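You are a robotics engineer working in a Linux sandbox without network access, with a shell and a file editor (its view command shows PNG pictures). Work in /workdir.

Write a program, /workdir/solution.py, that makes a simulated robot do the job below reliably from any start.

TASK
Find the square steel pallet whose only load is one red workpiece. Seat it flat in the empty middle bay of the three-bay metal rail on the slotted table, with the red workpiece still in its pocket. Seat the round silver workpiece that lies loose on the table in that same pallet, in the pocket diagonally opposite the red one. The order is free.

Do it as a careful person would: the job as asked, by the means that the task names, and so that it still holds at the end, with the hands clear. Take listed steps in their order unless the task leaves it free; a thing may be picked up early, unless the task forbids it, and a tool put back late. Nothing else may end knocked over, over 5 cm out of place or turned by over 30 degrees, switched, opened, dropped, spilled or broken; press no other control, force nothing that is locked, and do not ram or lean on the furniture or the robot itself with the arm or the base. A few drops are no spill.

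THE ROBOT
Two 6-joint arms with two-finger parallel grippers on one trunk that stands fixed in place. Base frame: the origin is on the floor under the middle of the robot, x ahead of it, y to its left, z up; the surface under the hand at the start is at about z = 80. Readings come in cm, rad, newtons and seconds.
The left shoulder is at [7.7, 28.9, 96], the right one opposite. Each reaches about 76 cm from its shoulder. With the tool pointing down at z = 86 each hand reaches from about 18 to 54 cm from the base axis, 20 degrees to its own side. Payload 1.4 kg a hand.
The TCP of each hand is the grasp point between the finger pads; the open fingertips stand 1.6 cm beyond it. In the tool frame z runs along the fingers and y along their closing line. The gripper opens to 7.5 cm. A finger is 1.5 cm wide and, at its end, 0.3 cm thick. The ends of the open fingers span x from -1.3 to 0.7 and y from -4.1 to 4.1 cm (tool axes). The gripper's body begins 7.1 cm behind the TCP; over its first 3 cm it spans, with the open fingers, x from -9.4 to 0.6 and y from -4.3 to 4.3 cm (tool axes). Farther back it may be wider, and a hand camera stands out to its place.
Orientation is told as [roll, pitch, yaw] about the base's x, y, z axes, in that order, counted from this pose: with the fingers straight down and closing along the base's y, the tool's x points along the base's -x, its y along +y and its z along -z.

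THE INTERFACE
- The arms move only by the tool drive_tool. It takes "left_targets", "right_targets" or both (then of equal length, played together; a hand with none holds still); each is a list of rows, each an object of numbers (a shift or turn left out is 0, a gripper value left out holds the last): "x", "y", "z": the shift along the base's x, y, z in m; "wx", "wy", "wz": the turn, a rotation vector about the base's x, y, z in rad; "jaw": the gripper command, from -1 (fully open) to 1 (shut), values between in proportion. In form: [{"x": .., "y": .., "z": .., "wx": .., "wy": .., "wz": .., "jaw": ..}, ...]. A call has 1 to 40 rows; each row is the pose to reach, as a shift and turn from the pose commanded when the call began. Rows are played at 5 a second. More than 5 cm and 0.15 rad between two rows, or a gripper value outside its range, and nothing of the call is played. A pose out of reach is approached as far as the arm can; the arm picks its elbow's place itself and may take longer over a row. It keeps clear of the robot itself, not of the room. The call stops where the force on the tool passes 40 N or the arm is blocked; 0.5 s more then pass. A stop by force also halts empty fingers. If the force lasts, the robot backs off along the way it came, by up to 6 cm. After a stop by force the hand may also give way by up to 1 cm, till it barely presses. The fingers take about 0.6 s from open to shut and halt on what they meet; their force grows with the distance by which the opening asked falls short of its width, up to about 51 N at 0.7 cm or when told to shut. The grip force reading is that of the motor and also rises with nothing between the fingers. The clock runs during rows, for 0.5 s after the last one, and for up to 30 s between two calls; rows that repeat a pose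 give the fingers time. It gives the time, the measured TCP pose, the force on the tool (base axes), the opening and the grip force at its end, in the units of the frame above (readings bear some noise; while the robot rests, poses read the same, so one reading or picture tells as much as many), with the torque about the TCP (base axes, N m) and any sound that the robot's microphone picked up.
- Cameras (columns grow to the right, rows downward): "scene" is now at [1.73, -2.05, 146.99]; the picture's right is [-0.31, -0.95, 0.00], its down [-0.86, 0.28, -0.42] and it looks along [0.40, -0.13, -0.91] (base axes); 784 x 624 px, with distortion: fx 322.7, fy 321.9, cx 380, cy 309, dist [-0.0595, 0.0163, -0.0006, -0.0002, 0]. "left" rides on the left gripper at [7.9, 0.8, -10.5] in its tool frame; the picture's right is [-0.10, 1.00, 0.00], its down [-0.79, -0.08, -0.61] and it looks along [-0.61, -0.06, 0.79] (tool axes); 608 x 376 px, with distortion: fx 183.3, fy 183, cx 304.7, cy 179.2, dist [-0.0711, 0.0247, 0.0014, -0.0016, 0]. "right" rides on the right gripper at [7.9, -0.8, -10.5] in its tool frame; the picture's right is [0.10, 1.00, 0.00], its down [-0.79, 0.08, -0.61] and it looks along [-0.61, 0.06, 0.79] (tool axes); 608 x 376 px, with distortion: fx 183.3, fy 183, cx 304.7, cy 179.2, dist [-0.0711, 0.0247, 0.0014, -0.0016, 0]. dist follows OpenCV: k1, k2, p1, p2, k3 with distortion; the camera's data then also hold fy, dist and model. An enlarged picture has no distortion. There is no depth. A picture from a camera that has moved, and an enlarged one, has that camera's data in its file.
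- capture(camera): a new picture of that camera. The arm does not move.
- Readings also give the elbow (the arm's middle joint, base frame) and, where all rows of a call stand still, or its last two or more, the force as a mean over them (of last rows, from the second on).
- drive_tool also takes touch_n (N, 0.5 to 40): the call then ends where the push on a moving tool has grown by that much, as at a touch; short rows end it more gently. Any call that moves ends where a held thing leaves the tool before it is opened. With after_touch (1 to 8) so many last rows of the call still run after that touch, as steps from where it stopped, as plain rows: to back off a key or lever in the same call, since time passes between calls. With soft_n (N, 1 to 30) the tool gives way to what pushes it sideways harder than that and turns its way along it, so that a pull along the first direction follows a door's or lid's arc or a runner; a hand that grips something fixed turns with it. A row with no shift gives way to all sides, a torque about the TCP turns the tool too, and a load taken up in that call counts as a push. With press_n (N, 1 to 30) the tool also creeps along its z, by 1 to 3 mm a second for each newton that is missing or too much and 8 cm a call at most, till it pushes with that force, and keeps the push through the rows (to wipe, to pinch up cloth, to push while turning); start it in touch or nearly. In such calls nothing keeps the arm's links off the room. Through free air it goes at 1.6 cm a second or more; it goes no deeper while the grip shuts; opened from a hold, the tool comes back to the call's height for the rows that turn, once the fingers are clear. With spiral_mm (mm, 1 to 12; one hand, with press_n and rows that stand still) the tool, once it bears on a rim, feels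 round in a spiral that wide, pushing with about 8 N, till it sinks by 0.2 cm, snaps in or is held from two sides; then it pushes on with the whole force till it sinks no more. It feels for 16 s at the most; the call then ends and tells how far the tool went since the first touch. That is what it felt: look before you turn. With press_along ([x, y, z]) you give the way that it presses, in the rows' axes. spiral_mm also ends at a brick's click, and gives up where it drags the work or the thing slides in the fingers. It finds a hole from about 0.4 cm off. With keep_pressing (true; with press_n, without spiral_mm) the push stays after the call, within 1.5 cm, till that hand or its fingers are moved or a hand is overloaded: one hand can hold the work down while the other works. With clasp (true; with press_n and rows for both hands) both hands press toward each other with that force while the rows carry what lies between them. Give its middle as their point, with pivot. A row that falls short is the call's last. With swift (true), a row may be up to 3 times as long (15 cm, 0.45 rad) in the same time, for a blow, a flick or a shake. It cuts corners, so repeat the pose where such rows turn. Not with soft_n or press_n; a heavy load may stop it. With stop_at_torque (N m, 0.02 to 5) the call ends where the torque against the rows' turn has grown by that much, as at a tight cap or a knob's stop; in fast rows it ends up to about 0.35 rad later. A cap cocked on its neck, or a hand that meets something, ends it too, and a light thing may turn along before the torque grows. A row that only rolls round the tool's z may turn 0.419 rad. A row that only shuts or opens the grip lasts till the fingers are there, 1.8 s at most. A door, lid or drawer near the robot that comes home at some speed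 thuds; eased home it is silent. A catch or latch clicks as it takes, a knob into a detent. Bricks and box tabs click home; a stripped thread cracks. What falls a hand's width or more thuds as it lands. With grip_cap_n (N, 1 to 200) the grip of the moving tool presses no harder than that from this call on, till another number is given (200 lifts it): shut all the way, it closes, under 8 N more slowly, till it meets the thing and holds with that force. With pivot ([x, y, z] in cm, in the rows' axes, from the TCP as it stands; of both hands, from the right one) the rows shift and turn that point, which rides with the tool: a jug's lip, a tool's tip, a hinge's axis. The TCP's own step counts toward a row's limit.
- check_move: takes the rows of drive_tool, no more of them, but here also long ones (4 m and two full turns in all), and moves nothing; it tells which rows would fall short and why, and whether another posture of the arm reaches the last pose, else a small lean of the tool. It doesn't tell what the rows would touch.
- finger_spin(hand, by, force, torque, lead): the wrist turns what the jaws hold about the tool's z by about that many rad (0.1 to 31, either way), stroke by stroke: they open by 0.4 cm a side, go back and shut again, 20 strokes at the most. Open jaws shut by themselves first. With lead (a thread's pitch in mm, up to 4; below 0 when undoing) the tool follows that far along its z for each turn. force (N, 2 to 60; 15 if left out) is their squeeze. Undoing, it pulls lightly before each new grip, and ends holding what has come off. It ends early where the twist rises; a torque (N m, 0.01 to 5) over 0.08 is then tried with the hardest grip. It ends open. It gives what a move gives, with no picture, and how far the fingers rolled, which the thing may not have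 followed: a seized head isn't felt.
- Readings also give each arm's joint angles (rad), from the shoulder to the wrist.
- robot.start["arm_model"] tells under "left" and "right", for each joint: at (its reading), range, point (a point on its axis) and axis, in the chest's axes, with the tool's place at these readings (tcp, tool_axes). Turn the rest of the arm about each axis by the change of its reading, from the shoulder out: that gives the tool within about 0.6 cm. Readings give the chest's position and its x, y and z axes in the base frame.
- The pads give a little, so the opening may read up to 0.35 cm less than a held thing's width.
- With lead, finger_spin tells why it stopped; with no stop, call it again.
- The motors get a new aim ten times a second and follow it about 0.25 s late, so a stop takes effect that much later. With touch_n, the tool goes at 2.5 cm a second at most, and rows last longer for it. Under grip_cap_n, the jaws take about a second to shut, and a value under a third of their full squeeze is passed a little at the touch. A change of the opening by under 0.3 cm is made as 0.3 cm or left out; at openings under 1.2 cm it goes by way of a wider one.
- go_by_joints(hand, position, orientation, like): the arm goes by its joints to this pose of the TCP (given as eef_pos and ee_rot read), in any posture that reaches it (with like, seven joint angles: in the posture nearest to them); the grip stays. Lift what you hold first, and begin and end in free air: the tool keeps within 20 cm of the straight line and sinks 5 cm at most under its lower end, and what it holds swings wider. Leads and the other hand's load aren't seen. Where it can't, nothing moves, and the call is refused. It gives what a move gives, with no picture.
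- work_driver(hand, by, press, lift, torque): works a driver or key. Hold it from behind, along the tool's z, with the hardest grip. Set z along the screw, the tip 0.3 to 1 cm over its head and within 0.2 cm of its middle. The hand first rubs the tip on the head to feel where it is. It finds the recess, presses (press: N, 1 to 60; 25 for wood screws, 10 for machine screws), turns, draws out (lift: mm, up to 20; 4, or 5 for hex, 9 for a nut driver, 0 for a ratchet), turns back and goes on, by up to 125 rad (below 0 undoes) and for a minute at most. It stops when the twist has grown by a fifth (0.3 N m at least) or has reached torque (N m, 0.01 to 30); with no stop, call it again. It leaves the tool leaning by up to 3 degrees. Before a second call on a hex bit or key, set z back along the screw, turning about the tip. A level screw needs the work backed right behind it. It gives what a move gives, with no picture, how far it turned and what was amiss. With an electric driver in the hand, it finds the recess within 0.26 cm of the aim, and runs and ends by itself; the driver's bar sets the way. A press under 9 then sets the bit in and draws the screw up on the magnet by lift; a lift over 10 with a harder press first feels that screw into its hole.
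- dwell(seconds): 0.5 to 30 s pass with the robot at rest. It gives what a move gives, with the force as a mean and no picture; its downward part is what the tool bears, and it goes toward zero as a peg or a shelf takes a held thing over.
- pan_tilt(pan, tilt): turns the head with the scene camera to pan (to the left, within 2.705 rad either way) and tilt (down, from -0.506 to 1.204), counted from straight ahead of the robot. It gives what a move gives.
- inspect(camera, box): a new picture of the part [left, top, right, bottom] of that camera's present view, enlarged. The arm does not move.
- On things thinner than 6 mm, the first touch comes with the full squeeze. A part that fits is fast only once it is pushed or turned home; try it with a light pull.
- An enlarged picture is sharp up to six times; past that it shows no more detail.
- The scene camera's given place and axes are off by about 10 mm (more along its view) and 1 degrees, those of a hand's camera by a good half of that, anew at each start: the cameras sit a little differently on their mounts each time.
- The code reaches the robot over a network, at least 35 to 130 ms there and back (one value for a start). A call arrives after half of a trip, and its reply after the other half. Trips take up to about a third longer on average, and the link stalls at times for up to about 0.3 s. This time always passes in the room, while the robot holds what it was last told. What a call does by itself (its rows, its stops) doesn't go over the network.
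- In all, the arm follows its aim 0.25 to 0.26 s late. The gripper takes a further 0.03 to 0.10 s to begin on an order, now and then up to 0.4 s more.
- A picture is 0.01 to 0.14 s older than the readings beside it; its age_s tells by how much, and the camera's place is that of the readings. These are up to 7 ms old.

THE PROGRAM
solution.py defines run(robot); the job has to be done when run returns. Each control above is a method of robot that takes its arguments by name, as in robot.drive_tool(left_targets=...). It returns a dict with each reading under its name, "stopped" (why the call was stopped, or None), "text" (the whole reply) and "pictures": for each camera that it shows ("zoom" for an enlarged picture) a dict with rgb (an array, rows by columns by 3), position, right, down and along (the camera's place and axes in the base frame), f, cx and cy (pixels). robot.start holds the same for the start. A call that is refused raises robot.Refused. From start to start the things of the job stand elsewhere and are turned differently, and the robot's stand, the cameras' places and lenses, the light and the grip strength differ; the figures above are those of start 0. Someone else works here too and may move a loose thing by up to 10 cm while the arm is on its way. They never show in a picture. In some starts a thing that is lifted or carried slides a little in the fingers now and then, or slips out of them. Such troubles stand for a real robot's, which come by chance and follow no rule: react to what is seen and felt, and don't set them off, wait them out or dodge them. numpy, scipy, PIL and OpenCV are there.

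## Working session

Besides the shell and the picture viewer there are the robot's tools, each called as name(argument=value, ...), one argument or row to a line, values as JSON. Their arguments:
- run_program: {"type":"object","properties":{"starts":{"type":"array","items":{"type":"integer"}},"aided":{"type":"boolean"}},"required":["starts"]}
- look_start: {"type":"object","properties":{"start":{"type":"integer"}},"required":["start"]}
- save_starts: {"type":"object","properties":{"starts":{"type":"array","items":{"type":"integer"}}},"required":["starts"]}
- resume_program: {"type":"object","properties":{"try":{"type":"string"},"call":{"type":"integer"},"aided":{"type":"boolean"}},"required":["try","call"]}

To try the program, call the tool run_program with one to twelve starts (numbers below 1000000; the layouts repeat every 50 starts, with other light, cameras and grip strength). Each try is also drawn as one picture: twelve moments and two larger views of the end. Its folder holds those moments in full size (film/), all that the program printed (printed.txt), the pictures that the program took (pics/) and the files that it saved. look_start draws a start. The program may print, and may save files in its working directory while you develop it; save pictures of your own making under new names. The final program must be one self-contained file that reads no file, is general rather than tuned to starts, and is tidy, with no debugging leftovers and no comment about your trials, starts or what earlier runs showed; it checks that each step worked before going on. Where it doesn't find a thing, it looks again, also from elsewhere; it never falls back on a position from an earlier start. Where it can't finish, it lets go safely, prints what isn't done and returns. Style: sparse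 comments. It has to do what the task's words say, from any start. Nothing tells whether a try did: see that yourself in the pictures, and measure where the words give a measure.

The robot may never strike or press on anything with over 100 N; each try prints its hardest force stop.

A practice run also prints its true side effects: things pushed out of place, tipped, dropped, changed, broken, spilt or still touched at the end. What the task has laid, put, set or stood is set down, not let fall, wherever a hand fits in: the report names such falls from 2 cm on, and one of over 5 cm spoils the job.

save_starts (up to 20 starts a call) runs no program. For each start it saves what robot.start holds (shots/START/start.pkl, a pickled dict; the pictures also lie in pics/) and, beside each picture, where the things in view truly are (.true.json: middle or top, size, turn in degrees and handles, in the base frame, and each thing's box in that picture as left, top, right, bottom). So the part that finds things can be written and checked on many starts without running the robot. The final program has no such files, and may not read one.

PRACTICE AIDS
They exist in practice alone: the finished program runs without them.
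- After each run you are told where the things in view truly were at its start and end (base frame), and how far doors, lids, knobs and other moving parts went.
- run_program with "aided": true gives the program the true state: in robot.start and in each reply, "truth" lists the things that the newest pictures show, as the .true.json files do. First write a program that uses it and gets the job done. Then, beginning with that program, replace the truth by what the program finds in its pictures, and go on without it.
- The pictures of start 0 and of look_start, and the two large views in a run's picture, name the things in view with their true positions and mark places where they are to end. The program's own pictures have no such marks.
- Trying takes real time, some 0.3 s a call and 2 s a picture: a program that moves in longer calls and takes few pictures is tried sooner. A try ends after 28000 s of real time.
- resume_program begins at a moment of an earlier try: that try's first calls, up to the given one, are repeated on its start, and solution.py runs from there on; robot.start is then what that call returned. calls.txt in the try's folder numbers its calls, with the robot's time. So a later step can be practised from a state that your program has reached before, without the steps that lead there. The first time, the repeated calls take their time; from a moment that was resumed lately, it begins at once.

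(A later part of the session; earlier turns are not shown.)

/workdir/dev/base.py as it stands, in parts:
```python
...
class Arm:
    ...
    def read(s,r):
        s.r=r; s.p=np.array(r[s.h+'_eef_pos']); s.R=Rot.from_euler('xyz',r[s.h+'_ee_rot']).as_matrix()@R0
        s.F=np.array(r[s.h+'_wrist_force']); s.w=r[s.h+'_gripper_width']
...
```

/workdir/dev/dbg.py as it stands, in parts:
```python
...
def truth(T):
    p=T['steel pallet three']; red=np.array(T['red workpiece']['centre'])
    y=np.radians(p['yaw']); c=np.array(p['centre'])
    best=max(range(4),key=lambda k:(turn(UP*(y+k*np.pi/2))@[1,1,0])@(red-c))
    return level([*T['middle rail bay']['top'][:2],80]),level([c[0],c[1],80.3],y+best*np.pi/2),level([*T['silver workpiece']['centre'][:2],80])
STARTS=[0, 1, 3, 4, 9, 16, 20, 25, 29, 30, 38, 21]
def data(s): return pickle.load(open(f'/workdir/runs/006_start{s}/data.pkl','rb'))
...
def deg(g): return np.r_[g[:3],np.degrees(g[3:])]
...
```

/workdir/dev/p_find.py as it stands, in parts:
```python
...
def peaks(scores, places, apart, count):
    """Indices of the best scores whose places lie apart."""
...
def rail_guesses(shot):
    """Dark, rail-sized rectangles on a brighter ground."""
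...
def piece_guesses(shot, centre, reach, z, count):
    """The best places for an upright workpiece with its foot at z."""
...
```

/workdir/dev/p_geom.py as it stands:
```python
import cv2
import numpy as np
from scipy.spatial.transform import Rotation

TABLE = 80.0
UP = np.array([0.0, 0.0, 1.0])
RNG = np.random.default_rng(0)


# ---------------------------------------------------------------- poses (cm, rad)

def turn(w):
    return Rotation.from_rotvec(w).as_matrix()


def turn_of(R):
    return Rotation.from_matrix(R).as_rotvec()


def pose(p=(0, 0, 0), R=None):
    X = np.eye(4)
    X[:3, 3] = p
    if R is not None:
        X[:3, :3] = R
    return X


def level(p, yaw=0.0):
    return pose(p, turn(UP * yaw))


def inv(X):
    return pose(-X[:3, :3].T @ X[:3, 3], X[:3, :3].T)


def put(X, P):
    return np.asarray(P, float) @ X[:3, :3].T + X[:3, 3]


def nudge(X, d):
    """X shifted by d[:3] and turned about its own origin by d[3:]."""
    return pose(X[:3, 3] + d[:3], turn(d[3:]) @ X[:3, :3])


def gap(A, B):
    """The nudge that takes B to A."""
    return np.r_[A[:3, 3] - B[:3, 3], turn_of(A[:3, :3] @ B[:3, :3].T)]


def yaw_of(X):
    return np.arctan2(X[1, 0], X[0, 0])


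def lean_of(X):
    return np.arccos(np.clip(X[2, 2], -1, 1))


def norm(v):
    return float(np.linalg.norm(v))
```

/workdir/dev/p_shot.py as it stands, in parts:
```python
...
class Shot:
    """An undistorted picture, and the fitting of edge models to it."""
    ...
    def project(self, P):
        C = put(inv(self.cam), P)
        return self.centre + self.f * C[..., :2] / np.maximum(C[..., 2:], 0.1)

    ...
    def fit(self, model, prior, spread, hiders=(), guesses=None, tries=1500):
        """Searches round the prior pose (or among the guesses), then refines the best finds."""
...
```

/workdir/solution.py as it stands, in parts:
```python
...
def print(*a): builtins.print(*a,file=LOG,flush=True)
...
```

```bash
cd /workdir; cat dev/p_shot.py dev/p_find.py
```

```text
# ---------------------------------------------------------------- pictures

class Shot:
    """An undistorted picture, and the fitting of edge models to it."""
    BINS = 12

    def __init__(self, picture):
        self.rgb = picture['rgb']
        self.f, self.centre = picture['f'], np.array([picture['cx'], picture['cy']])
        axes = np.c_[picture['right'], picture['down'], picture['along']]
        self.cam = pose(picture['position'], Rotation.from_matrix(axes).as_matrix())
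        self.size = np.array(self.rgb.shape[1::-1])
        self.blind = np.zeros(self.rgb.shape[:2], np.uint8)
        tone = 60 * np.log(cv2.GaussianBlur(self.rgb.astype(np.float32), (0, 0), 0.9) + 40)
        gx, gy = (cv2.Sobel(tone, cv2.CV_32F, *d) / 8 for d in ((1, 0), (0, 1)))
        self.tensor = np.dstack([(gx * gx).mean(2), (gx * gy).mean(2), (gy * gy).mean(2)])
        self.grain = max(0.8, 2.5 * np.sqrt(np.percentile(self.tensor[..., 0] + self.tensor[..., 2], 35)))
        self._distances = None

    def project(self, P):
        C = put(inv(self.cam), P)
        return self.centre + self.f * C[..., :2] / np.maximum(C[..., 2:], 0.1)

    def on_plane(self, uv, z):
        ray = self.cam[:3, :3] @ np.r_[(np.asarray(uv) - self.centre) / self.f, 1]
        return self.cam[:3, 3] + ray * (z - self.cam[2, 3]) / min(ray[2], -1e-3)

    def colour(self, P):
        """The median colour at these points."""
        uv = np.clip(np.rint(self.project(P)), 0, self.size - 1).astype(int)
        return np.median(self.rgb[uv[:, 1], uv[:, 0]], axis=0)

    def seen(self, model, X, hiders=()):
        """The model's edges that the picture can show, in the model's frame."""
        eye = self.cam[:3, 3]
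        E = model(put(inv(X), eye))
        P = put(X, E[:, :3])
        uv = self.project(P)
        keep = (uv > 3).all(1) & (uv < self.size - 4).all(1) & ((P - eye) @ self.cam[:3, 2] > 2)
        keep[keep] = self.blind[uv[keep, 1].astype(int), uv[keep, 0].astype(int)] == 0
        for hides, H in hiders:
            keep &= ~hides(put(inv(H), P), put(inv(H), eye))
        return E[keep]

    def distances(self):
        """For each edge direction, every pixel's distance from the nearest such edge."""
        if self._distances is None:
            a, b, c = np.moveaxis(self.tensor, 2, 0)
            angle, size = 0.5 * np.arctan2(2 * b, a - c), np.sqrt(a + c) * 40 / self.grain
            dx, dy = ((size * f(angle)).clip(-3e4, 3e4).astype(np.int16) for f in (np.cos, np.sin))
            edge = cv2.Canny(dx, dy, 40, 70, L2gradient=True) > 0
            maps = []
            for k in range(self.BINS):
                off = np.abs((angle - k * np.pi / self.BINS + np.pi / 2) % np.pi - np.pi / 2)
                maps.append(cv2.distanceTransform((~(edge & (off < 0.24))).astype(np.uint8), cv2.DIST_L2, 3))
            self._distances = np.minimum(np.array(maps), 200)
        return self._distances

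    def match(self, E, poses, slack):
        """For each pose, the share of the edges E that lie within about slack pixels of a like edge."""
        D, scores = self.distances(), []
        for k in range(0, len(poses), 2000):
            X = (inv(self.cam) @ poses[k:k + 2000]).astype(np.float32)
            C = X[:, :3, :3] @ E[:, :3].T.astype(np.float32) + X[:, :3, 3:]
            T = X[:, :3, :3] @ E[:, 3:].T.astype(np.float32)
            z = np.maximum(C[:, 2], 0.1)
            x, y = C[:, 0] / z, C[:, 1] / z
            normal = np.arctan2(T[:, 1] - y * T[:, 2], T[:, 0] - x * T[:, 2]) + np.pi / 2
            u, v = (np.rint(c + self.f * w).astype(int) for c, w in zip(self.centre, (x, y)))
            inside = (u >= 0) & (u < self.size[0]) & (v >= 0) & (v < self.size[1])
            d = D[np.rint(normal * self.BINS / np.pi).astype(int) % self.BINS, v * inside, u * inside]
            scores.append((inside / (1 + (d / slack) ** 2)).mean(1))
        return np.concatenate(scores)

    def probe(self, E, X, width):
        """Looks across each edge. Gives offset, weight and hit, and how a nudge of X moves the edge."""
        P = put(X, E[:, :3])
        uv = self.project(P)
        along = self.project(P + 0.01 * E[:, 3:] @ X[:3, :3].T) - uv
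        length = np.linalg.norm(along, axis=1) + 1e-12
        n = np.c_[-along[:, 1], along[:, 0]] / length[:, None]
        t = np.arange(-np.ceil(2.5 * width + 1), np.ceil(2.5 * width + 1) + 1)
        grid = (uv[:, None] + t[:, None] * n[:, None]).astype(np.float32)
        a, b, c = np.moveaxis(cv2.remap(self.tensor, grid[..., 0], grid[..., 1], cv2.INTER_LINEAR), 2, 0)
        across = np.maximum(a * n[:, :1] ** 2 + 2 * b * n[:, :1] * n[:, 1:] + c * n[:, 1:] ** 2, 0)
        size = np.sqrt(across)
        lo, mid, hi = size[:, :-2], size[:, 1:-1], size[:, 2:]
        peak = (mid > lo) & (mid >= hi)
        offset = t[1:-1] + np.where(peak, 0.5 * (hi - lo) / np.maximum(2 * mid - lo - hi, 1e-6), 0)
        clear = (across / (across + self.grain ** 2) * (across / (a + c + 0.1)) ** 5)[:, 1:-1]
        w = peak * clear * np.exp(-0.5 * (offset / width) ** 2)
        total, weight = w.sum(1), np.minimum(1, 100 * length / 3)
        C = put(inv(self.cam), P)
        push = (self.f / C[:, 2:] * np.c_[n, -(n * C[:, :2]).sum(1) / C[:, 2]]) @ self.cam[:3, :3].T
        return ((w * offset).sum(1) / (total + 1e-9), weight * total / (total + 0.3),
                (weight * w.max(1)).sum() / weight.sum(), np.c_[push, np.cross(P - X[:3, 3], push)])

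    def refine(self, model, X, prior, spread, hiders=(), widths=(4, 3, 2, 2, 1.5, 1.5, 1, 1, 1, 1, 1, 1)):
        """The nearby pose that fits best, and the share of its edges that are found."""
        hit = 0.0
        for width in widths:
            E = self.seen(model, X, hiders)
            if len(E) < 20:
                return X, 0.0
            offset, w, hit, J = self.probe(E, X, width)
            w = w / (2 * width ** 2)
            X = nudge(X, 1.3 * np.linalg.solve(J.T @ (J * w[:, None]) + np.diag(spread ** -2.0),
                                               J.T @ (w * offset) + gap(prior, X) / spread ** 2))
        return X, hit

    def fit(self, model, prior, spread, hiders=(), guesses=None, tries=1500):
        """Searches round the prior pose (or among the guesses), then refines the best finds."""
        spread = np.asarray(spread, float)
        E = self.seen(model, prior, hiders)
        if len(E) < 20:
            return prior, 0.0
        E = E[np.linspace(0, len(E) - 1, 160).astype(int)]
        poses = scatter(prior[None], spread, tries) if guesses is None else guesses
        scale = self.f / norm(prior[:3, 3] - self.cam[:3, 3])
        stages = ((0.5, 150, 0.4), (0.3, 50, 0.25), (0.18, 20, 0.12), (0.1, 6, 0))
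        for slack, keep, shrink in stages if len(poses) > 5000 else ((0.2, 20, 0.2), (0.1, 4, 0)):
            best = poses[np.argsort(-self.match(E, poses, max(1.5, slack * scale)))[:keep]]
            poses = scatter(best, np.minimum(spread, [1, 1, 1, 0.07, 0.07, 0.07]) * shrink, 60)
        return max((self.refine(model, X, prior, spread, hiders) for X in [*best, prior]), key=lambda r: r[1])


def scatter(poses, spread, count):
    """Each pose, followed by random nudges of it."""
    d = RNG.normal(size=(len(poses), count, 6)) * spread
    d[:, 0] = 0
    d, X = d.reshape(-1, 6), np.repeat(poses, count, 0)
    X[:, :3, :3] = turn(d[:, 3:]) @ X[:, :3, :3]
    X[:, :3, 3] += d[:, :3]
    return X


# ---------------------------------------------------------------- finding things

def is_red(rgb):
    r, g, b = np.moveaxis(np.asarray(rgb, float), -1, 0)
    return (r > 60) & (r > 1.55 * g) & (r > 1.5 * b) & (g - b < 0.3 * (r - b))


def peaks(scores, places, apart, count):
    """Indices of the best scores whose places lie apart."""
    scores, found = scores.astype(float), []
    while len(found) < count and scores.max() > -np.inf:
        found.append(int(scores.argmax()))
        scores[np.linalg.norm(places - places[found[-1]], axis=1) < apart] = -np.inf
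    return found


def rail_guesses(shot):
    """Dark, rail-sized rectangles on a brighter ground."""
    grey, found = np.log(shot.rgb.astype(np.float32).mean(2) + 20), []
    a, b = np.meshgrid(np.arange(10, 90, 0.5), np.arange(-55, 55, 0.5), indexing='ij')
    for yaw in np.radians(np.arange(-24, 25, 3)):
        P = put(level(UP * (TABLE + 1), yaw), np.dstack([a, b, 0 * a]))
        uv = shot.project(P).astype(np.float32)
        top = cv2.remap(grey, uv[..., 0], uv[..., 1], cv2.INTER_LINEAR, borderMode=cv2.BORDER_REPLICATE)
        inner, core, outer = (cv2.boxFilter(top, -1, size, normalize=False) for size in ((75, 25), (71, 17), (83, 33)))
        contrast = (outer - inner) / (83 * 33 - 75 * 25) - (inner - core) / (75 * 25 - 71 * 17)
        found.append(np.c_[contrast.ravel(), P.reshape(-1, 3)[:, :2], np.full(a.size, yaw)])
    found = np.vstack(found)
    found = found[np.argsort(-found[:, 0])[:20000]]
    return [level([*found[k, 1:3], TABLE], found[k, 3]) for k in peaks(found[:, 0], found[:, 1:3], 4, 4)]


def red_spots(shot):
    """Places of red patches that are about as large as a workpiece."""
    mask = cv2.morphologyEx(is_red(cv2.blur(shot.rgb, (3, 3))).astype(np.uint8), cv2.MORPH_OPEN, np.ones((5, 5)))
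    _, _, stats, centres = cv2.connectedComponentsWithStats(mask)
    spots = []
    for area, uv in zip(stats[1:, 4], centres[1:]):
        P = shot.on_plane(uv, TABLE + 2.4)
        if 4 < area * (norm(P - shot.cam[:3, 3]) / shot.f) ** 2 < 32:
            spots.append(P)
    return spots


def pallet_at(shot, red, hiders):
    """The pallet, in any turn, round a red workpiece at this place."""
    starts = [level(red - turn(UP * a) @ [PITCH, PITCH, 2.1], a) for a in np.radians(np.arange(0, 360, 3))]
    E = PLATE_RIMS[::2]
    poses = scatter(np.array(starts), np.array([0.35, 0.35, 0.2, 0.02, 0.02, 0.02]), 100)
    scores = shot.match(E, poses, 0.2 * shot.f / norm(red - shot.cam[:3, 3]))
    fits = [shot.fit(pallet_edges, poses[k], [0.3, 0.3, 0.3, 0.05, 0.05, 0.04], hiders)
            for k in peaks(scores, poses[:, :2, 3], 1.0, 3)]
    return max(fits, key=lambda r: r[1])


def pocket_is_empty(shot, pallet, k):
    E = shot.seen(lambda eye: pocket_hole(k, eye), pallet)
    return len(E) > 5 and shot.probe(E, pallet, 2)[2] > 0.3


def piece_guesses(shot, centre, reach, z, count):
    """The best places for an upright workpiece with its foot at z."""
    offsets = np.stack(np.meshgrid(*[np.arange(-2, 2, 0.25)] * 2), -1).reshape(-1, 2)
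    scores, poses = [], []
    for dx in np.arange(-reach[0], reach[0] + 1, 4.0):
        for dy in np.arange(-reach[1], reach[1] + 1, 4.0):
            X = level([centre[0] + dx, centre[1] + dy, z])
            E = shot.seen(piece_edges, X)
            if len(E) > 60:
                tile = np.repeat(X[None], len(offsets), 0)
                tile[:, :2, 3] += offsets
                poses.append(tile)
                scores.append(shot.match(E[::2], tile, 0.15 * shot.f / norm(X[:3, 3] - shot.cam[:3, 3])))
    if not poses:
        return []
    poses = np.vstack(poses)
    return [poses[k] for k in peaks(np.concatenate(scores), poses[:, :2, 3], 1.5, count)]


def looks_silver(shot, X):
    top = shot.colour(put(X, arc([0, 0, PIECE_H], 1.2)[:, :3]))
    return top.min() > 45 and top.min() > 0.42 * top.max() and not is_red(top)
```

```bash
cd /workdir; cat dev/dbg.py dev/kin.py dev/base.py dev/t5.py; nproc; free -g
```

```text
import pickle,glob,time
exec(open('/workdir/dev/p_geom.py').read()+open('/workdir/dev/p_model.py').read()+open('/workdir/dev/p_shot.py').read()+open('/workdir/dev/p_find.py').read())
np.set_printoptions(precision=2,suppress=True,linewidth=170)
def draw(shot,items,k=2):
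    im=cv2.resize(shot.rgb[:,:,::-1],None,fx=k,fy=k,interpolation=cv2.INTER_CUBIC)
    for (model,X,hid),col in zip(items,[(0,255,0),(255,128,0),(255,0,255),(0,255,255)]):
        E=shot.seen(model,X,hid)
        for u in shot.project(put(X,E[:,:3])):
            cv2.circle(im,tuple(int(round(((a+.5)*k-.5)*16)) for a in u),14,col,-1,cv2.LINE_AA,4)
    return im
def truth(T):
    p=T['steel pallet three']; red=np.array(T['red workpiece']['centre'])
    y=np.radians(p['yaw']); c=np.array(p['centre'])
    best=max(range(4),key=lambda k:(turn(UP*(y+k*np.pi/2))@[1,1,0])@(red-c))
    return level([*T['middle rail bay']['top'][:2],80]),level([c[0],c[1],80.3],y+best*np.pi/2),level([*T['silver workpiece']['centre'][:2],80])
STARTS=[0, 1, 3, 4, 9, 16, 20, 25, 29, 30, 38, 21]
def data(s): return pickle.load(open(f'/workdir/runs/006_start{s}/data.pkl','rb'))
R0=np.diag([-1.,1,-1])
def tcp(r,h): return pose(r[h+'_eef_pos'],Rotation.from_euler('xyz',r[h+'_ee_rot']).as_matrix()@R0)
def deg(g): return np.r_[g[:3],np.degrees(g[3:])]
def both(rel):
    def m(eye):
        A=rail_edges(eye); e2=put(inv(rel),eye); A=A[~pallet_hides(put(inv(rel),A[:,:3]),e2)]
        B=pallet_edges(e2); B=np.c_[put(rel,B[:,:3]),B[:,3:]@rel[:3,:3].T]
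        return np.vstack([A,B[~rail_hides(B,eye)]])
    return m
import numpy as np, pickle
from scipy.spatial.transform import Rotation as Rot
R0=np.diag([-1.,1,-1])
def rv(w): return Rot.from_rotvec(w).as_matrix()
class Chain:
    def __init__(s,m,chest):
        k=[i for i,a in enumerate(m['axis']) if np.linalg.norm(a)>.5]
        s.k=k
        s.at=np.array(m['at'])[k]; s.rng=np.array(m['range'])[k]
        s.pt=np.array(m['point'])[k]+chest; s.ax=np.array(m['axis'])[k]; s.ax/=np.linalg.norm(s.ax,axis=1)[:,None]
        s.tcp=np.array(m['tcp'])+chest
        u,_,v=np.linalg.svd(np.array(m['tool_axes']).T); s.R=u@v
    def fk(s,q):
        R=np.eye(3); t=np.zeros(3); P=[];A=[]
        for p,a,d in zip(s.pt,s.ax,q-s.at):
            P.append(R@p+t); A.append(R@a)
            K=np.array([[0,-a[2],a[1]],[a[2],0,-a[0]],[-a[1],a[0],0]])
            Q=np.eye(3)+np.sin(d)*K+(1-np.cos(d))*K@K
            t=t+R@(p-Q@p); R=R@Q
        return R@s.tcp+t,R@s.R,np.array(P),np.array(A)
    def ik(s,p,R,q=None):
        q=s.at.copy() if q is None else q.copy()
        for i in range(60):
            x,Q,P,A=s.fk(q)
            e=np.r_[p-x,20*Rot.from_matrix(R@Q.T).as_rotvec()]
            if np.linalg.norm(e)<.01: break
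            J=np.vstack([np.cross(A,x-P).T,20*A.T])
            d=np.linalg.solve(J.T@J+2*np.eye(6),J.T@e)
            q=np.clip(q+d*min(1,.4/np.abs(d).max()),s.rng[:,0],s.rng[:,1])
        return q,np.linalg.norm(e)
def tool(az,tilt):
    return rv([0,0,az])@rv([0,-tilt,0])@R0
if __name__=='__main__':
    d=pickle.load(open('../shots/0/start.pkl','rb'))
    C={h:Chain(d['arm_model'][h],np.array(d['chest position'])) for h in('left','right')}
    print(C['right'].fk(np.array([0.431, 0.82, 1.098, 0.766, 1.761, 0.384]))[0])
    for h in C:
        for q3 in (0.035,.2,.4,.6): 
            q=np.array([0,1.2,q3,0.5,1.57,0]); x,R,P,A=C[h].fk(q); print(q3,np.linalg.norm(P[3]-P[1]))
    def mintilt(h,pts,az,flip):
        for t in range(0,80,2):
            R=tool(np.radians(az),np.radians(t))
            if flip: R=R@np.diag([-1,-1,1.])
            ok=True
            for p in pts:
                tip=np.array(p)-1.2*R[:,2]
                good=False
                for q6 in ((0,) if not flip else (-1.9,1.9)):
                    q0=C[h].at.copy(); q0[5]=q6
                    q,e=C[h].ik(tip,R,q0)
                    if e<.05 and q[2]>.35: good=True;break
                if not good: ok=False;break
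            if ok: return t
        return None
    for bx,by in [(55,3.4),(55,8.4),(55,13.4),(60,3.4),(60,8.4),(60,13.4),(65,3.4),(65,8.4),(65,13.4)]:
        print('bay',bx,by)
        for name,off,azs in [('diag1',(0,0),(-45,135)),('diag2',(0,0),(45,)),('near',(-2.7,0),(0,)),('left',(0,2.7),(-90,90))]:
            o=''
            for h in C:
                for az in azs:
                    for flip in (0,1):
                        a=mintilt(h,[(bx+off[0],by-12.4+off[1],z) for z in(81.3,84)],az,flip); b=mintilt(h,[(bx+off[0],by+off[1],z) for z in (81.3,84)],az,flip)
                        if a is not None or b is not None: o+=f' {h[0]} az{az} f{flip}: {a},{b} |'
            print('   ',name,o,flush=True)
import numpy as np, pickle, cv2
from scipy.spatial.transform import Rotation as Rot
R0=np.diag([-1.,1,-1])
def rv(w): return Rot.from_rotvec(w).as_matrix()
def tool(az,tilt): return rv([0,0,np.radians(az)])@rv([0,-np.radians(tilt),0])@R0
def proj(p,P):
    d=np.array(P)-p['position']
    return np.array([p['cx']+p['f']*(d@p['right'])/(d@p['along']),p['cy']+p['f']*(d@p['down'])/(d@p['along'])])
class Arm:
    def __init__(s,robot,h):
        s.robot,s.h=robot,h; s.read(robot.start); s.cp,s.cR=s.p.copy(),s.R.copy()
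    def read(s,r):
        s.r=r; s.p=np.array(r[s.h+'_eef_pos']); s.R=Rot.from_euler('xyz',r[s.h+'_ee_rot']).as_matrix()@R0
        s.F=np.array(r[s.h+'_wrist_force']); s.w=r[s.h+'_gripper_width']
    def go(s,p=None,R=None,jaw=None,step=3.,n=1,hold=0,**kw):
        p=s.cp if p is None else np.array(p,float); R=s.cR if R is None else R
        d=p-s.cp; w=Rot.from_matrix(R@s.cR.T).as_rotvec()
        n=max(n,int(np.ceil(np.linalg.norm(d)/step)),int(np.ceil(np.linalg.norm(w)/.13)))
        rows=[]
        for i in range(1,n+1+hold):
            t=min(1,i/n)
            r=dict(zip(('x','y','z','wx','wy','wz'),map(float,np.r_[d*t/100,w*t])))
            if jaw is not None: r['jaw']=jaw
            rows.append(r)
        r=s.robot.drive_tool(**{s.h+'_targets':rows},**kw)
        s.cp,s.cR=p,R; s.read(r)
        e=Rot.from_matrix(s.R@R.T).as_rotvec()
        print(s.h,'t',r['time_s'],'cmd',p.round(2),'err',(s.p-p).round(2),np.degrees(e).round(1),'F',s.F,'w',s.w,r[s.h+'_gripper_force'],r['stopped'] or '')
        return r
def zoom(robot,cam,p,P,hw):
    u,v=proj(p,P); H,W=p['rgb'].shape[:2]; hh=hw*H/W
    u=np.clip(u,hw,W-hw); v=np.clip(v,hh,H-hh)
    return robot.inspect(camera=cam,box=[int(u-hw),int(v-hh),int(u+hw),int(v+hh)])['pictures']['zoom']
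exec(open('dbg.py').read())
ims=[]
for s in STARTS:
    d=data(s); rail,pal,sil=truth(d['T']); G={e['tag']:e for e in d['D'][::-1]}
    t=time.time(); w=Shot(G['wide']['pic']); z=Shot(G['rail']['pic'])
    gs=rail_guesses(w)
    fits=[w.fit(rail_edges,g,[.6,.8,.6,.015,.015,.025],tries=6000) for g in gs]
    X,h=max(fits,key=lambda r:r[1])
    X,h2=z.fit(rail_edges,X,[.3,.3,.6,.012,.012,.01])
    # level
    ax=np.cross(X[:3,2],UP); cam=nudge(z.cam,np.r_[0,0,0,ax]); X2=cam@inv(z.cam)@X; cam[2,3]+=80-X2[2,3]; X2[2,3]=80
    fix=inv(z.cam)@cam; w.cam=w.cam@fix; z.cam=cam
    o=f"{s} rail {[round(f[1],2) for f in fits]} {h2:.2f} err {deg(gap(X2,rail))[[0,1,5]]} raw {gap(X,rail)[:3]}"
    sp=red_spots(w); r=min(sp,key=lambda p:norm(p-X2[:3,3]))
    P,hp=pallet_at(z,r,[(rail_hides,X2)])
    o+=f" reds {len(sp)} pal {hp:.2f} {deg(gap(inv(X2)@P,inv(rail)@pal))} {[round(float(z.probe(z.seen(lambda e:pocket_hole(k,e),P),P,2)[2]),2) for k in range(4)]}"
    gs=piece_guesses(w,[44,4],[28,36],80,5)
    fits=[w.fit(piece_edges,g,[.3,.3,.2,.01,.01,.001]) for g in gs]
    S=max(fits,key=lambda r:r[1])[0]
    zs=Shot(G['silver']['pic']); zs.cam=zs.cam@fix; S2,hs=zs.fit(piece_edges,S,[.3,.3,.2,.01,.01,.001])
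    print(o.replace('np.float64',''));print('    sil',np.array([f[1] for f in fits]),'%.2f'%hs,gap(inv(X2)@S2,inv(rail)@sil)[:3],zs.colour(put(S2,arc([0,0,2.5],1.2)[:,:3])),'t %.1f'%(time.time()-t))
    if s in(0,20):
        u=(zs.project(S2[:3,3]+[0,0,1.2])*2).astype(int); ims.append(draw(zs,[(piece_edges,S2,[])])[u[1]-200:u[1]+200,u[0]-200:u[0]+200])
        sh=Shot(G['sil']['pic']); gs=piece_guesses(sh,sil[:2,3],[12,12],80,3)
        fits=[sh.fit(piece_edges,g,[.5,.5,.8,.05,.05,.001]) for g in gs]; S,h=max(fits,key=lambda r:r[1]); print([f[1] for f in fits],deg(gap(S,sil)))
        u=(sh.project(S[:3,3]+[0,0,1.2])*2).astype(int); ims.append(draw(sh,[(piece_edges,S,[])])[u[1]-200:u[1]+200,u[0]-200:u[0]+200])
cv2.imwrite('../pics/m1.png',np.hstack(ims))
2
               total        used        free      shared  buff/cache   available
Mem:               3           0           3           0           0           3
Swap:              0           0           0
```

View /workdir/start0/pics/000_scene.png

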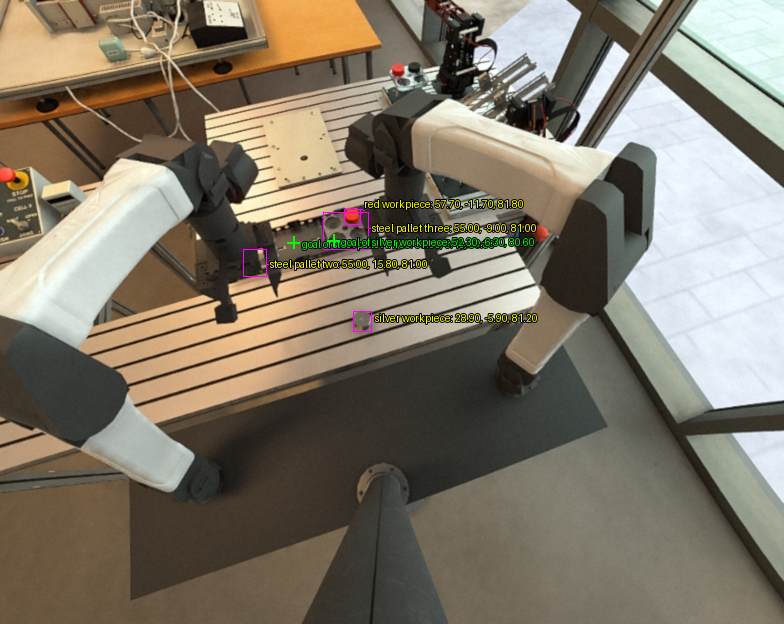

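```bash
cd /workdir/dev; cat > t6.py <<'E'
exec(open('dbg.py').read())
ims=[]
for s in (0,20):
    d=data(s); print([ (e['tag'],e['pic']['rgb'].shape, round(e['pic']['f'])) for e in d['D']])
    G={e['tag']:e for e in d['D'][::-1]}
    ims.append(np.hstack([cv2.resize(G[t]['pic']['rgb'][:,:,::-1],(640,420)) for t in ('wide','rail','pal')]))
cv2.imwrite('../pics/m1.png',np.vstack(ims))
print(d['D'][0].keys())
E
python3 t6.py; ls ../runs/006_start0; cat ../runs/008_start0/calls.txt | head -5
```

```text
[('fingers', (378, 608, 3), 603), ('fingers', (378, 608, 3), 603), ('scene', (624, 784, 3), 323), ('wide', (630, 784, 3), 612), ('rail', (630, 784, 3), 1250), ('silver', (630, 784, 3), 1918), ('pal', (378, 608, 3), 353), ('pal', (378, 608, 3), 351), ('pal', (378, 608, 3), 351), ('bay', (378, 608, 3), 351), ('bay', (378, 608, 3), 353), ('pal', (378, 608, 3), 353), ('sil', (378, 608, 3), 473), ('sil', (378, 608, 3), 481)]
[('fingers', (378, 608, 3), 603), ('fingers', (378, 608, 3), 603), ('scene', (624, 784, 3), 375), ('wide', (630, 784, 3), 716), ('rail', (630, 784, 3), 1453), ('silver', (630, 784, 3), 2250), ('pal', (378, 608, 3), 353), ('pal', (378, 608, 3), 353), ('pal', (378, 608, 3), 353), ('bay', (378, 608, 3), 353), ('bay', (378, 608, 3), 353), ('pal', (378, 608, 3), 352), ('sil', (378, 608, 3), 471), ('sil', (378, 608, 3), 480)]
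dict_keys(['tag', 'pic', 'hand', 'r'])
calls.txt
data.pkl
film
film.png
pics
printed.txt
solution.py
1 1.8 s drive_tool
2 4.2 s drive_tool
3 5.2 s drive_tool
4 6.2 s drive_tool
5 7.2 s drive_tool
```

View /workdir/pics/m1.png

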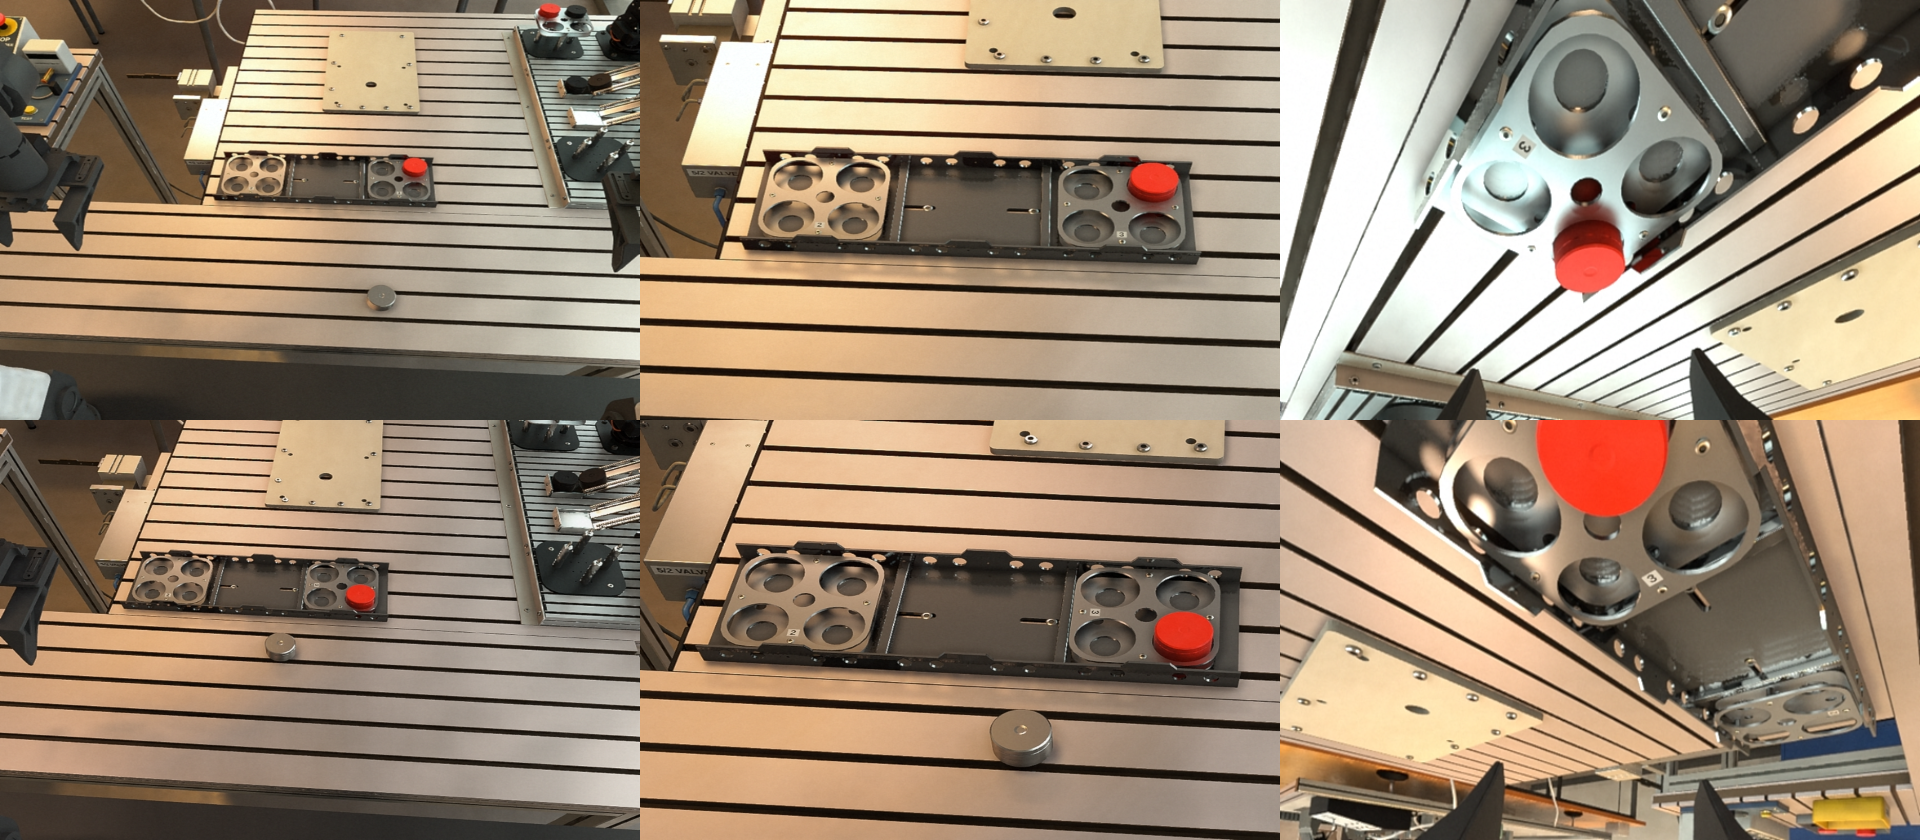

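```bash
cd /workdir/dev; cat > t6.py <<'E'
exec(open('dbg.py').read())
ims=[]
for s in STARTS:
    d=data(s); G={e['tag']:e for e in d['D'][::-1]}
    ims.append(cv2.resize(G['wide']['pic']['rgb'][:,:,::-1],(490,394),interpolation=cv2.INTER_AREA))
cv2.imwrite('../pics/m1.png',np.vstack([np.hstack(ims[i:i+4]) for i in (0,4,8)]))
E
python3 t6.py
```

```text
(no output)
```

View /workdir/pics/m1.png

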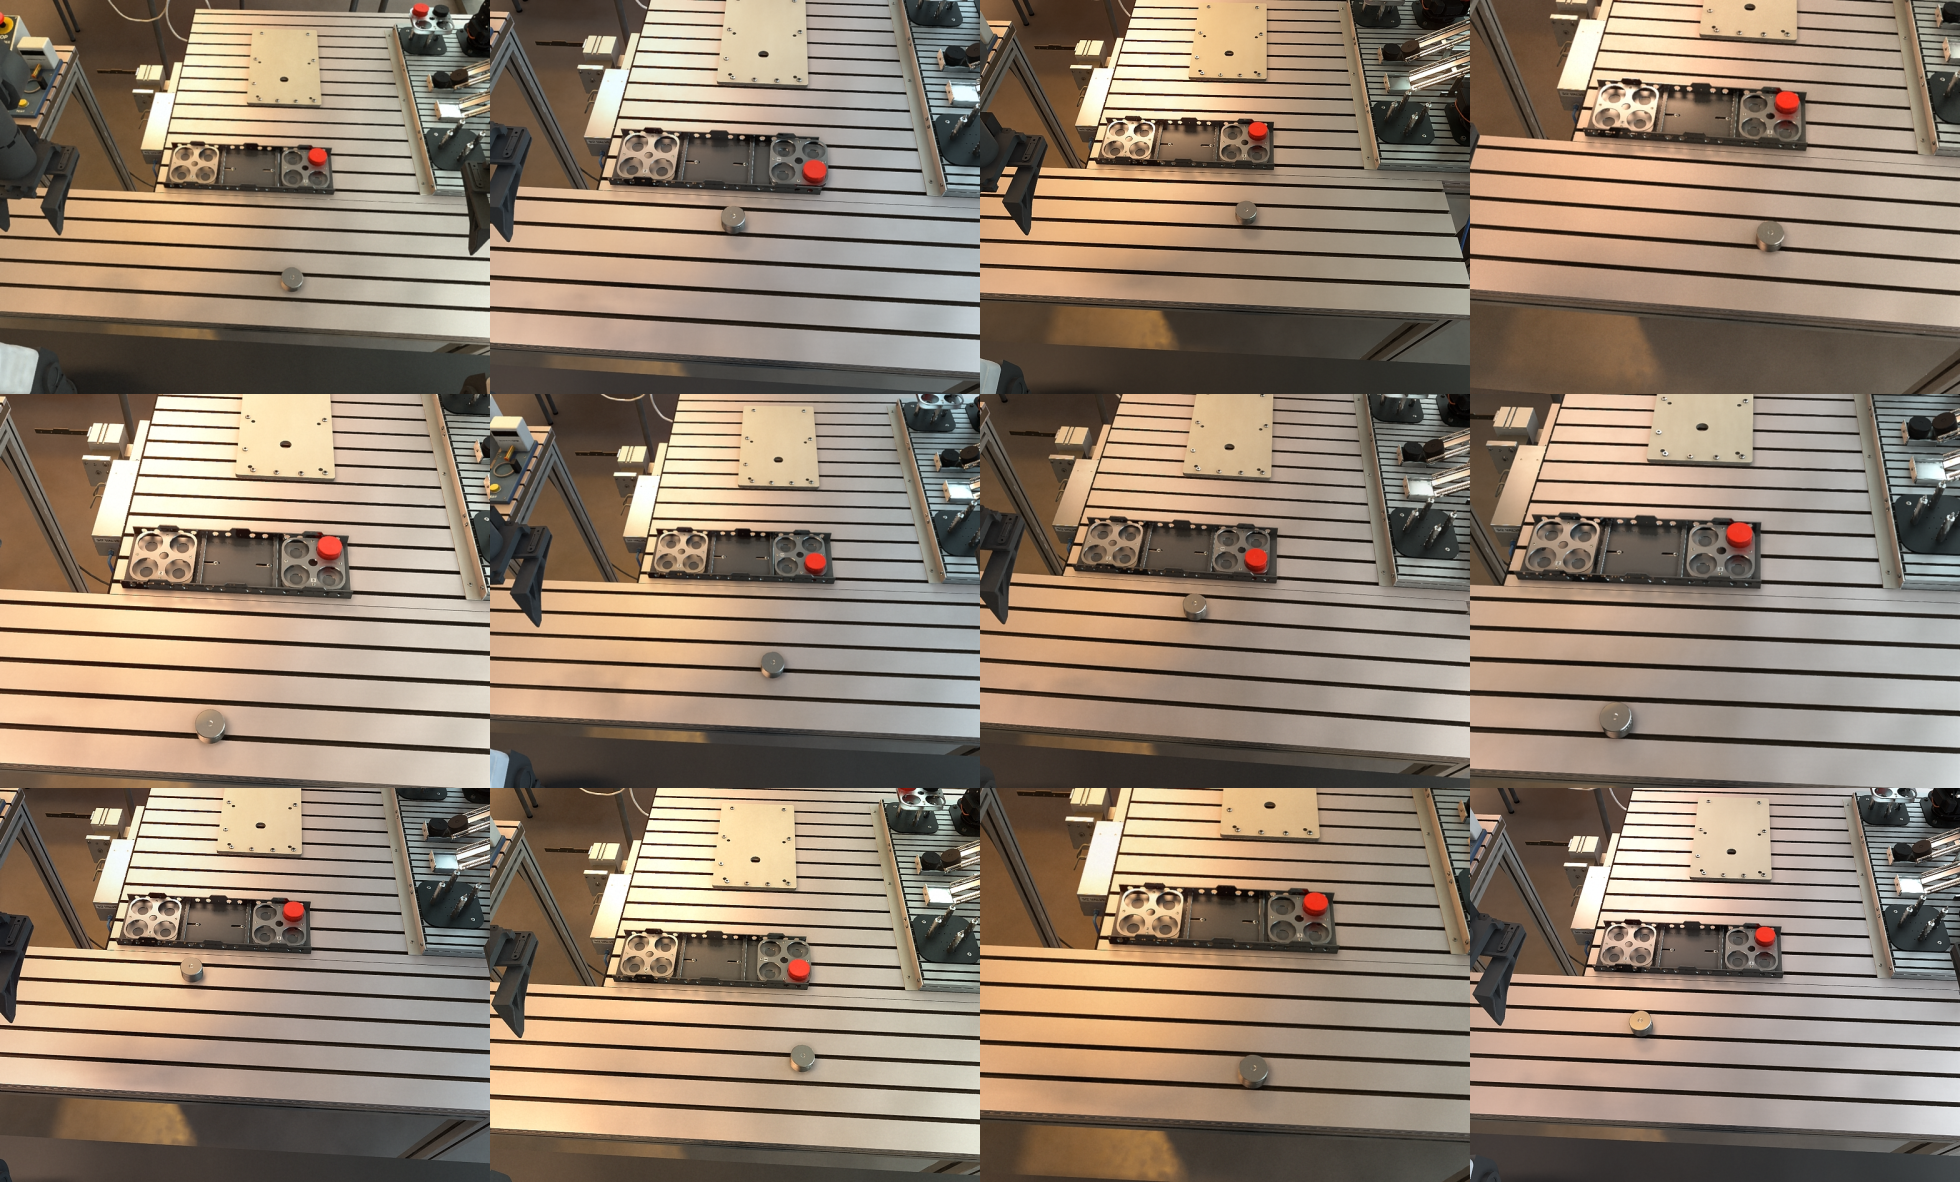

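```bash
cd /workdir/dev; python3 - <<'E'
s=open('p_find.py').read()
a=s.index('def rail_guesses'); b=s.index('def red_spots')
s=s[:a]+'''def rail_guesses(shot):
    """Dark, rail-sized rectangles with brighter ground on both long sides."""
    grey, found = np.log(shot.rgb.astype(np.float32).mean(2) + 20), []
    a, b = np.meshgrid(np.arange(10, 90, 0.5), np.arange(-55, 55, 0.5), indexing='ij')
    for yaw in np.radians(np.arange(-24, 25, 3)):
        P = put(level(UP * (TABLE + 1), yaw), np.dstack([a, b, 0 * a]))
        uv = shot.project(P).astype(np.float32)
        top = cv2.remap(grey, uv[..., 0], uv[..., 1], cv2.INTER_LINEAR, borderMode=cv2.BORDER_REPLICATE)
        long, short = cv2.blur(top, (75, 3)), cv2.blur(top, (3, 23))
        sides, ends = ([np.roll(m, s * (n + 2), axis) - np.roll(m, s * (n - 2), axis) for s in (-1, 1)]
                       for m, n, axis in ((long, 12, 0), (short, 37, 1)))
        contrast = np.minimum(*sides) + 0.25 * np.add(*ends)
        found.append(np.c_[contrast.ravel(), P.reshape(-1, 3)[:, :2], np.full(a.size, yaw)])
    found = np.vstack(found)
    found = found[np.argsort(-found[:, 0])[:20000]]
    return [level([*found[k, 1:3], TABLE], found[k, 3]) for k in peaks(found[:, 0], found[:, 1:3], 4, 3)]


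'''+s[b:]
open('p_find.py','w').write(s)
E
cat > t5.py <<'E'
exec(open('dbg.py').read())
for s in STARTS:
    d=data(s); rail,pal,sil=truth(d['T']); G={e['tag']:e for e in d['D'][::-1]}
    t=time.time(); w=Shot(G['wide']['pic']); z=Shot(G['rail']['pic'])
    gs=rail_guesses(w)
    fits=[w.fit(rail_edges,g,[.6,.8,.6,.015,.015,.025],tries=6000) for g in gs]
    X,h=max(fits,key=lambda r:r[1])
    X,h2=z.fit(rail_edges,X,[.3,.3,.6,.012,.012,.01])
    ax=np.cross(X[:3,2],UP); cam=nudge(z.cam,np.r_[0,0,0,ax]); X2=cam@inv(z.cam)@X; cam[2,3]+=80-X2[2,3]; X2[2,3]=80
    fix=inv(z.cam)@cam; w.cam=w.cam@fix; z.cam=cam
    o=f"{s} rail {np.array([f[1] for f in fits])} {h2:.2f} err {deg(gap(X2,rail))[[0,1,5]]}"
    gs=piece_guesses(w,[44,4],[28,36],80,12)
    gs=[g for g in gs if (np.abs(put(inv(X2),g[:3,3])[:2])>[7,20]).any()][:5]
    fits=[w.fit(piece_edges,g,[.3,.3,.2,.01,.01,.001]) for g in gs]
    print(o,'sil',np.array([f[1] for f in fits]),np.array([norm(gap(inv(X2)@f[0],inv(rail)@sil)[:3]) for f in fits]).round(1),'t %.1f'%(time.time()-t))
E
python3 t5.py
```

```text
0 rail [0.29 0.32 0.28] 0.00 err [-42.44 -21.94  -0.18] sil [0.47 0.46 0.4  0.38 0.44] [46.9 66.9 78.  71.5 65.4] t 1.5
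1 rail [0.39 0.29 0.23] 0.29 err [19.41  0.48  0.28] sil [0.44 0.35 0.39 0.32 0.32] [15.6 17.1 11.8 17.8 10.9] t 1.7
3 rail [0.31 0.3  0.33] 0.32 err [-13.72   2.63   0.16] sil [0.37 0.33 0.35 0.35 0.32] [44.  26.9 48.7 43.8 51.8] t 1.7
4 rail [0.25 0.   0.5 ] 0.00 err [ -0.43 -60.61   0.6 ] sil [0.44 0.42 0.41 0.42 0.4 ] [59.8 58.9 64.  60.5 82.7] t 1.1
9 rail [0.62 0.21 0.23] 0.00 err [  6.69 -57.91  -0.19] sil [0.5  0.36 0.41 0.38 0.34] [59.9 51.2 48.7 45.5 74.8] t 1.1
16 rail [0.39 0.38 0.38] 0.00 err [-42.44  14.81   0.2 ] sil [0.48 0.49 0.41 0.41 0.38] [67.9 44.6 64.8 62.  62.2] t 1.4
20 rail [0.48 0.25 0.5 ] 0.00 err [-41.2   18.62  -1.13] sil [0.49 0.48 0.39 0.35 0.47] [45.8 59.8 56.3 51.3 59.5] t 1.3
25 rail [0.28 0.26 0.27] 0.00 err [-21.18  -9.02   0.35] sil [0.39 0.32 0.34 0.3  0.35] [51.2 58.8 50.6 57.9 56.8] t 1.4
29 rail [0.29 0.29 0.31] 0.32 err [-11.58  10.4   -0.4 ] sil [0.36 0.35 0.26 0.23 0.19] [29.2 27.3 37.2 36.3 36.5] t 1.6
30 rail [0.49 0.36 0.37] 0.37 err [ 5.47 -0.58  0.39] sil [0.49 0.4  0.4  0.38 0.36] [ 7.3 10.6 27.5  8.6 11.4] t 1.6
38 rail [0.27 0.28 0.36] 0.25 err [18.84  4.08 -1.13] sil [0.47 0.34 0.37 0.3  0.33] [16.2 21.5 16.8 14.7 12.3] t 1.5
21 rail [0.36 0.41 0.4 ] 0.27 err [-15.82 -10.27   0.37] sil [0.38 0.39 0.38 0.35 0.3 ] [28.7 43.4 45.3 51.6 46. ] t 1.7
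```

```bash
cd /workdir/dev; python3 - <<'E'
s=open('p_find.py').read()
a=s.index('        long, short'); b=s.index('        found.append(np.c_[contrast')
s=s[:a]+'''        middle, inner, long, short = (cv2.blur(top, size) for size in ((21, 21), (75, 23), (75, 9), (5, 23)))
        sides = np.minimum(np.roll(long, 18, 0), np.roll(long, -18, 0))
        ends = (np.roll(short, 41, 1) + np.roll(short, -41, 1)) / 2
        contrast = sides - (inner + middle) / 2 + 0.2 * (ends - inner)
'''+s[b:]
open('p_find.py','w').write(s)
E
python3 t5.py
```

```text
0 rail [0.29 0.31 0.3 ] 0.00 err [-42.36 -20.46   0.19] sil [0.47 0.45 0.4  0.47 0.44] [46.  66.5 76.9 74.1 65.1] t 1.3
1 rail [0.56 0.56 0.56] 0.00 err [-43.44 -10.71  -0.39] sil [0.45 0.45 0.4  0.36 0.37] [52.4 42.8 51.3 56.5 55.8] t 1.2
3 rail [0.27 0.17 0.29] 0.00 err [ 10.14 -72.36  -9.29] sil [0.39 0.37 0.34 0.39 0.33] [69.8 67.9 74.  69.6 93.1] t 1.1
4 rail [0.   0.46 0.23] 0.00 err [  0.53 -60.5    0.55] sil [0.43 0.42 0.41 0.43 0.38] [60.1 60.6 64.2 59.  83.1] t 1.0
9 rail [0.35 0.49 0.46] 0.00 err [ 25.21 -58.03  -3.66] sil [0.4  0.41 0.39 0.37 0.32] [64.4 46.4 40.7 40.5 71.9] t 1.1
16 rail [0.39 0.39 0.39] 0.00 err [-41.86   5.31   0.18] sil [0.49 0.47 0.41 0.41 0.37] [42.1 65.2 62.9 62.8 63.9] t 1.2
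20 rail [0.51 0.51 0.52] 0.00 err [-42.51 -19.83  -1.  ] sil [0.49 0.49 0.39 0.34 0.35] [53.  45.9 53.  51.6 58. ] t 1.2
25 rail [0.71 0.03 0.68] 0.00 err [-42.3  -14.1    0.15] sil [0.46 0.37 0.41 0.36 0.33] [44.4 72.6 66.2 66.5 70.8] t 1.1
29 rail [0.22 0.34 0.2 ] 0.00 err [-41.22 -29.86   0.39] sil [0.52 0.45 0.41 0.41 0.34] [51.9 51.3 57.7 53.  65.3] t 1.1
30 rail [0.5 0.5 0.5] 0.00 err [-44.53   0.05  -0.14] sil [0.53 0.49 0.39 0.44 0.36] [58.9 41.3 58.2 63.7 63.1] t 1.2
38 rail [0.06 0.4  0.4 ] 0.00 err [-40.16 -47.34   5.32] sil [0.44 0.35 0.36 0.32 0.34] [63.7 81.5 80.8 78.8 91.4] t 1.1
21 rail [0.41 0.39 0.37] 0.00 err [-43.61  10.86   0.25] sil [0.56 0.44 0.4  0.42 0.4 ] [43.1 65.3 70.9 62.6 56.6] t 1.2
```

```bash
cd /workdir/dev; python3 - <<'E'
s=open('p_find.py').read()
a=s.index('        top = cv2.remap'); b=s.index('        found.append(np.c_[contrast')
s=s[:a]+'''        top = cv2.remap(grey, uv[..., 0], uv[..., 1], cv2.INTER_LINEAR, borderValue=float(np.median(grey)))
        middle, inner, long, short = (cv2.blur(top, size) for size in ((21, 21), (75, 23), (75, 9), (5, 23)))
        sides = np.minimum(np.roll(long, 18, 0), np.roll(long, -18, 0))
        ends = (np.roll(short, 41, 1) + np.roll(short, -41, 1)) / 2
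        contrast = (sides - (inner + middle) / 2 + 0.2 * (ends - inner)) * (np.abs(a - 50) < 30) * (np.abs(b) < 35)
'''+s[b:]
s=s.replace("np.arange(10, 90, 0.5), np.arange(-55, 55, 0.5)","np.arange(8, 92, 0.5), np.arange(-58, 58, 0.5)")
open('p_find.py','w').write(s)
E
python3 t5.py
```

```text
0 rail [0.17 0.05 0.06] 0.00 err [-40.95  21.55   6.45] sil [0.47 0.44 0.42 0.38 0.41] [45.9 63.8 67.2 63.8 69.1] t 1.2
1 rail [0.2  0.67 0.28] 0.59 err [-0.63 -1.02 -0.6 ] sil [0.48 0.48] [0.1 0.4] t 1.2
3 rail [0.25 0.25 0.17] 0.00 err [ 13.64 -47.1   -1.87] sil [0.46 0.37 0.37 0.36 0.3 ] [46.5 45.1 49.4 43.5 68.5] t 1.1
4 rail [0.3  0.34 0.36] 0.00 err [-44.74 -18.72  -1.84] sil [0.48 0.44 0.42 0.43 0.39] [45.6 62.9 64.5 69.  73.3] t 1.1
9 rail [0.69 0.33 0.26] 0.62 err [-1.19  0.84 -0.18] sil [0.53] [0.2] t 1.2
16 rail [0.27 0.29 0.24] 0.00 err [-40.36  21.53   2.47] sil [0.45 0.42 0.37 0.35 0.39] [47.3 71.4 62.8 62.3 67.6] t 1.1
20 rail [0.23 0.28 0.11] 0.00 err [ -0.01 -51.09  -2.37] sil [0.5  0.46 0.4  0.51 0.37] [39.3 49.4 44.5 39.3 62.9] t 1.1
25 rail [0.27 0.23 0.3 ] 0.28 err [-2.27  9.07 -0.18] sil [0.41 0.35 0.39 0.35] [ 6.5 37.9 33.1 36.9] t 1.3
29 rail [0.39 0.41 0.39] 0.00 err [-41.76 -22.59  -0.41] sil [0.52 0.42 0.48 0.45 0.41] [48.  56.2 49.7 50.7 57.9] t 1.1
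30 rail [0.28 0.7  0.34] 0.61 err [-0.98  0.12 -0.13] sil [0.48 0.28] [0.1 1.1] t 1.3
38 rail [0.31 0.69 0.46] 0.60 err [-0.82 -0.42  0.33] sil [0.48 0.18] [ 0.2 17.3] t 1.3
21 rail [0.27 0.27 0.08] 0.00 err [-41.24  13.75   2.21] sil [0.52 0.42 0.38 0.33 0.36] [44.1 67.8 64.7 73.5 58. ] t 1.2
```

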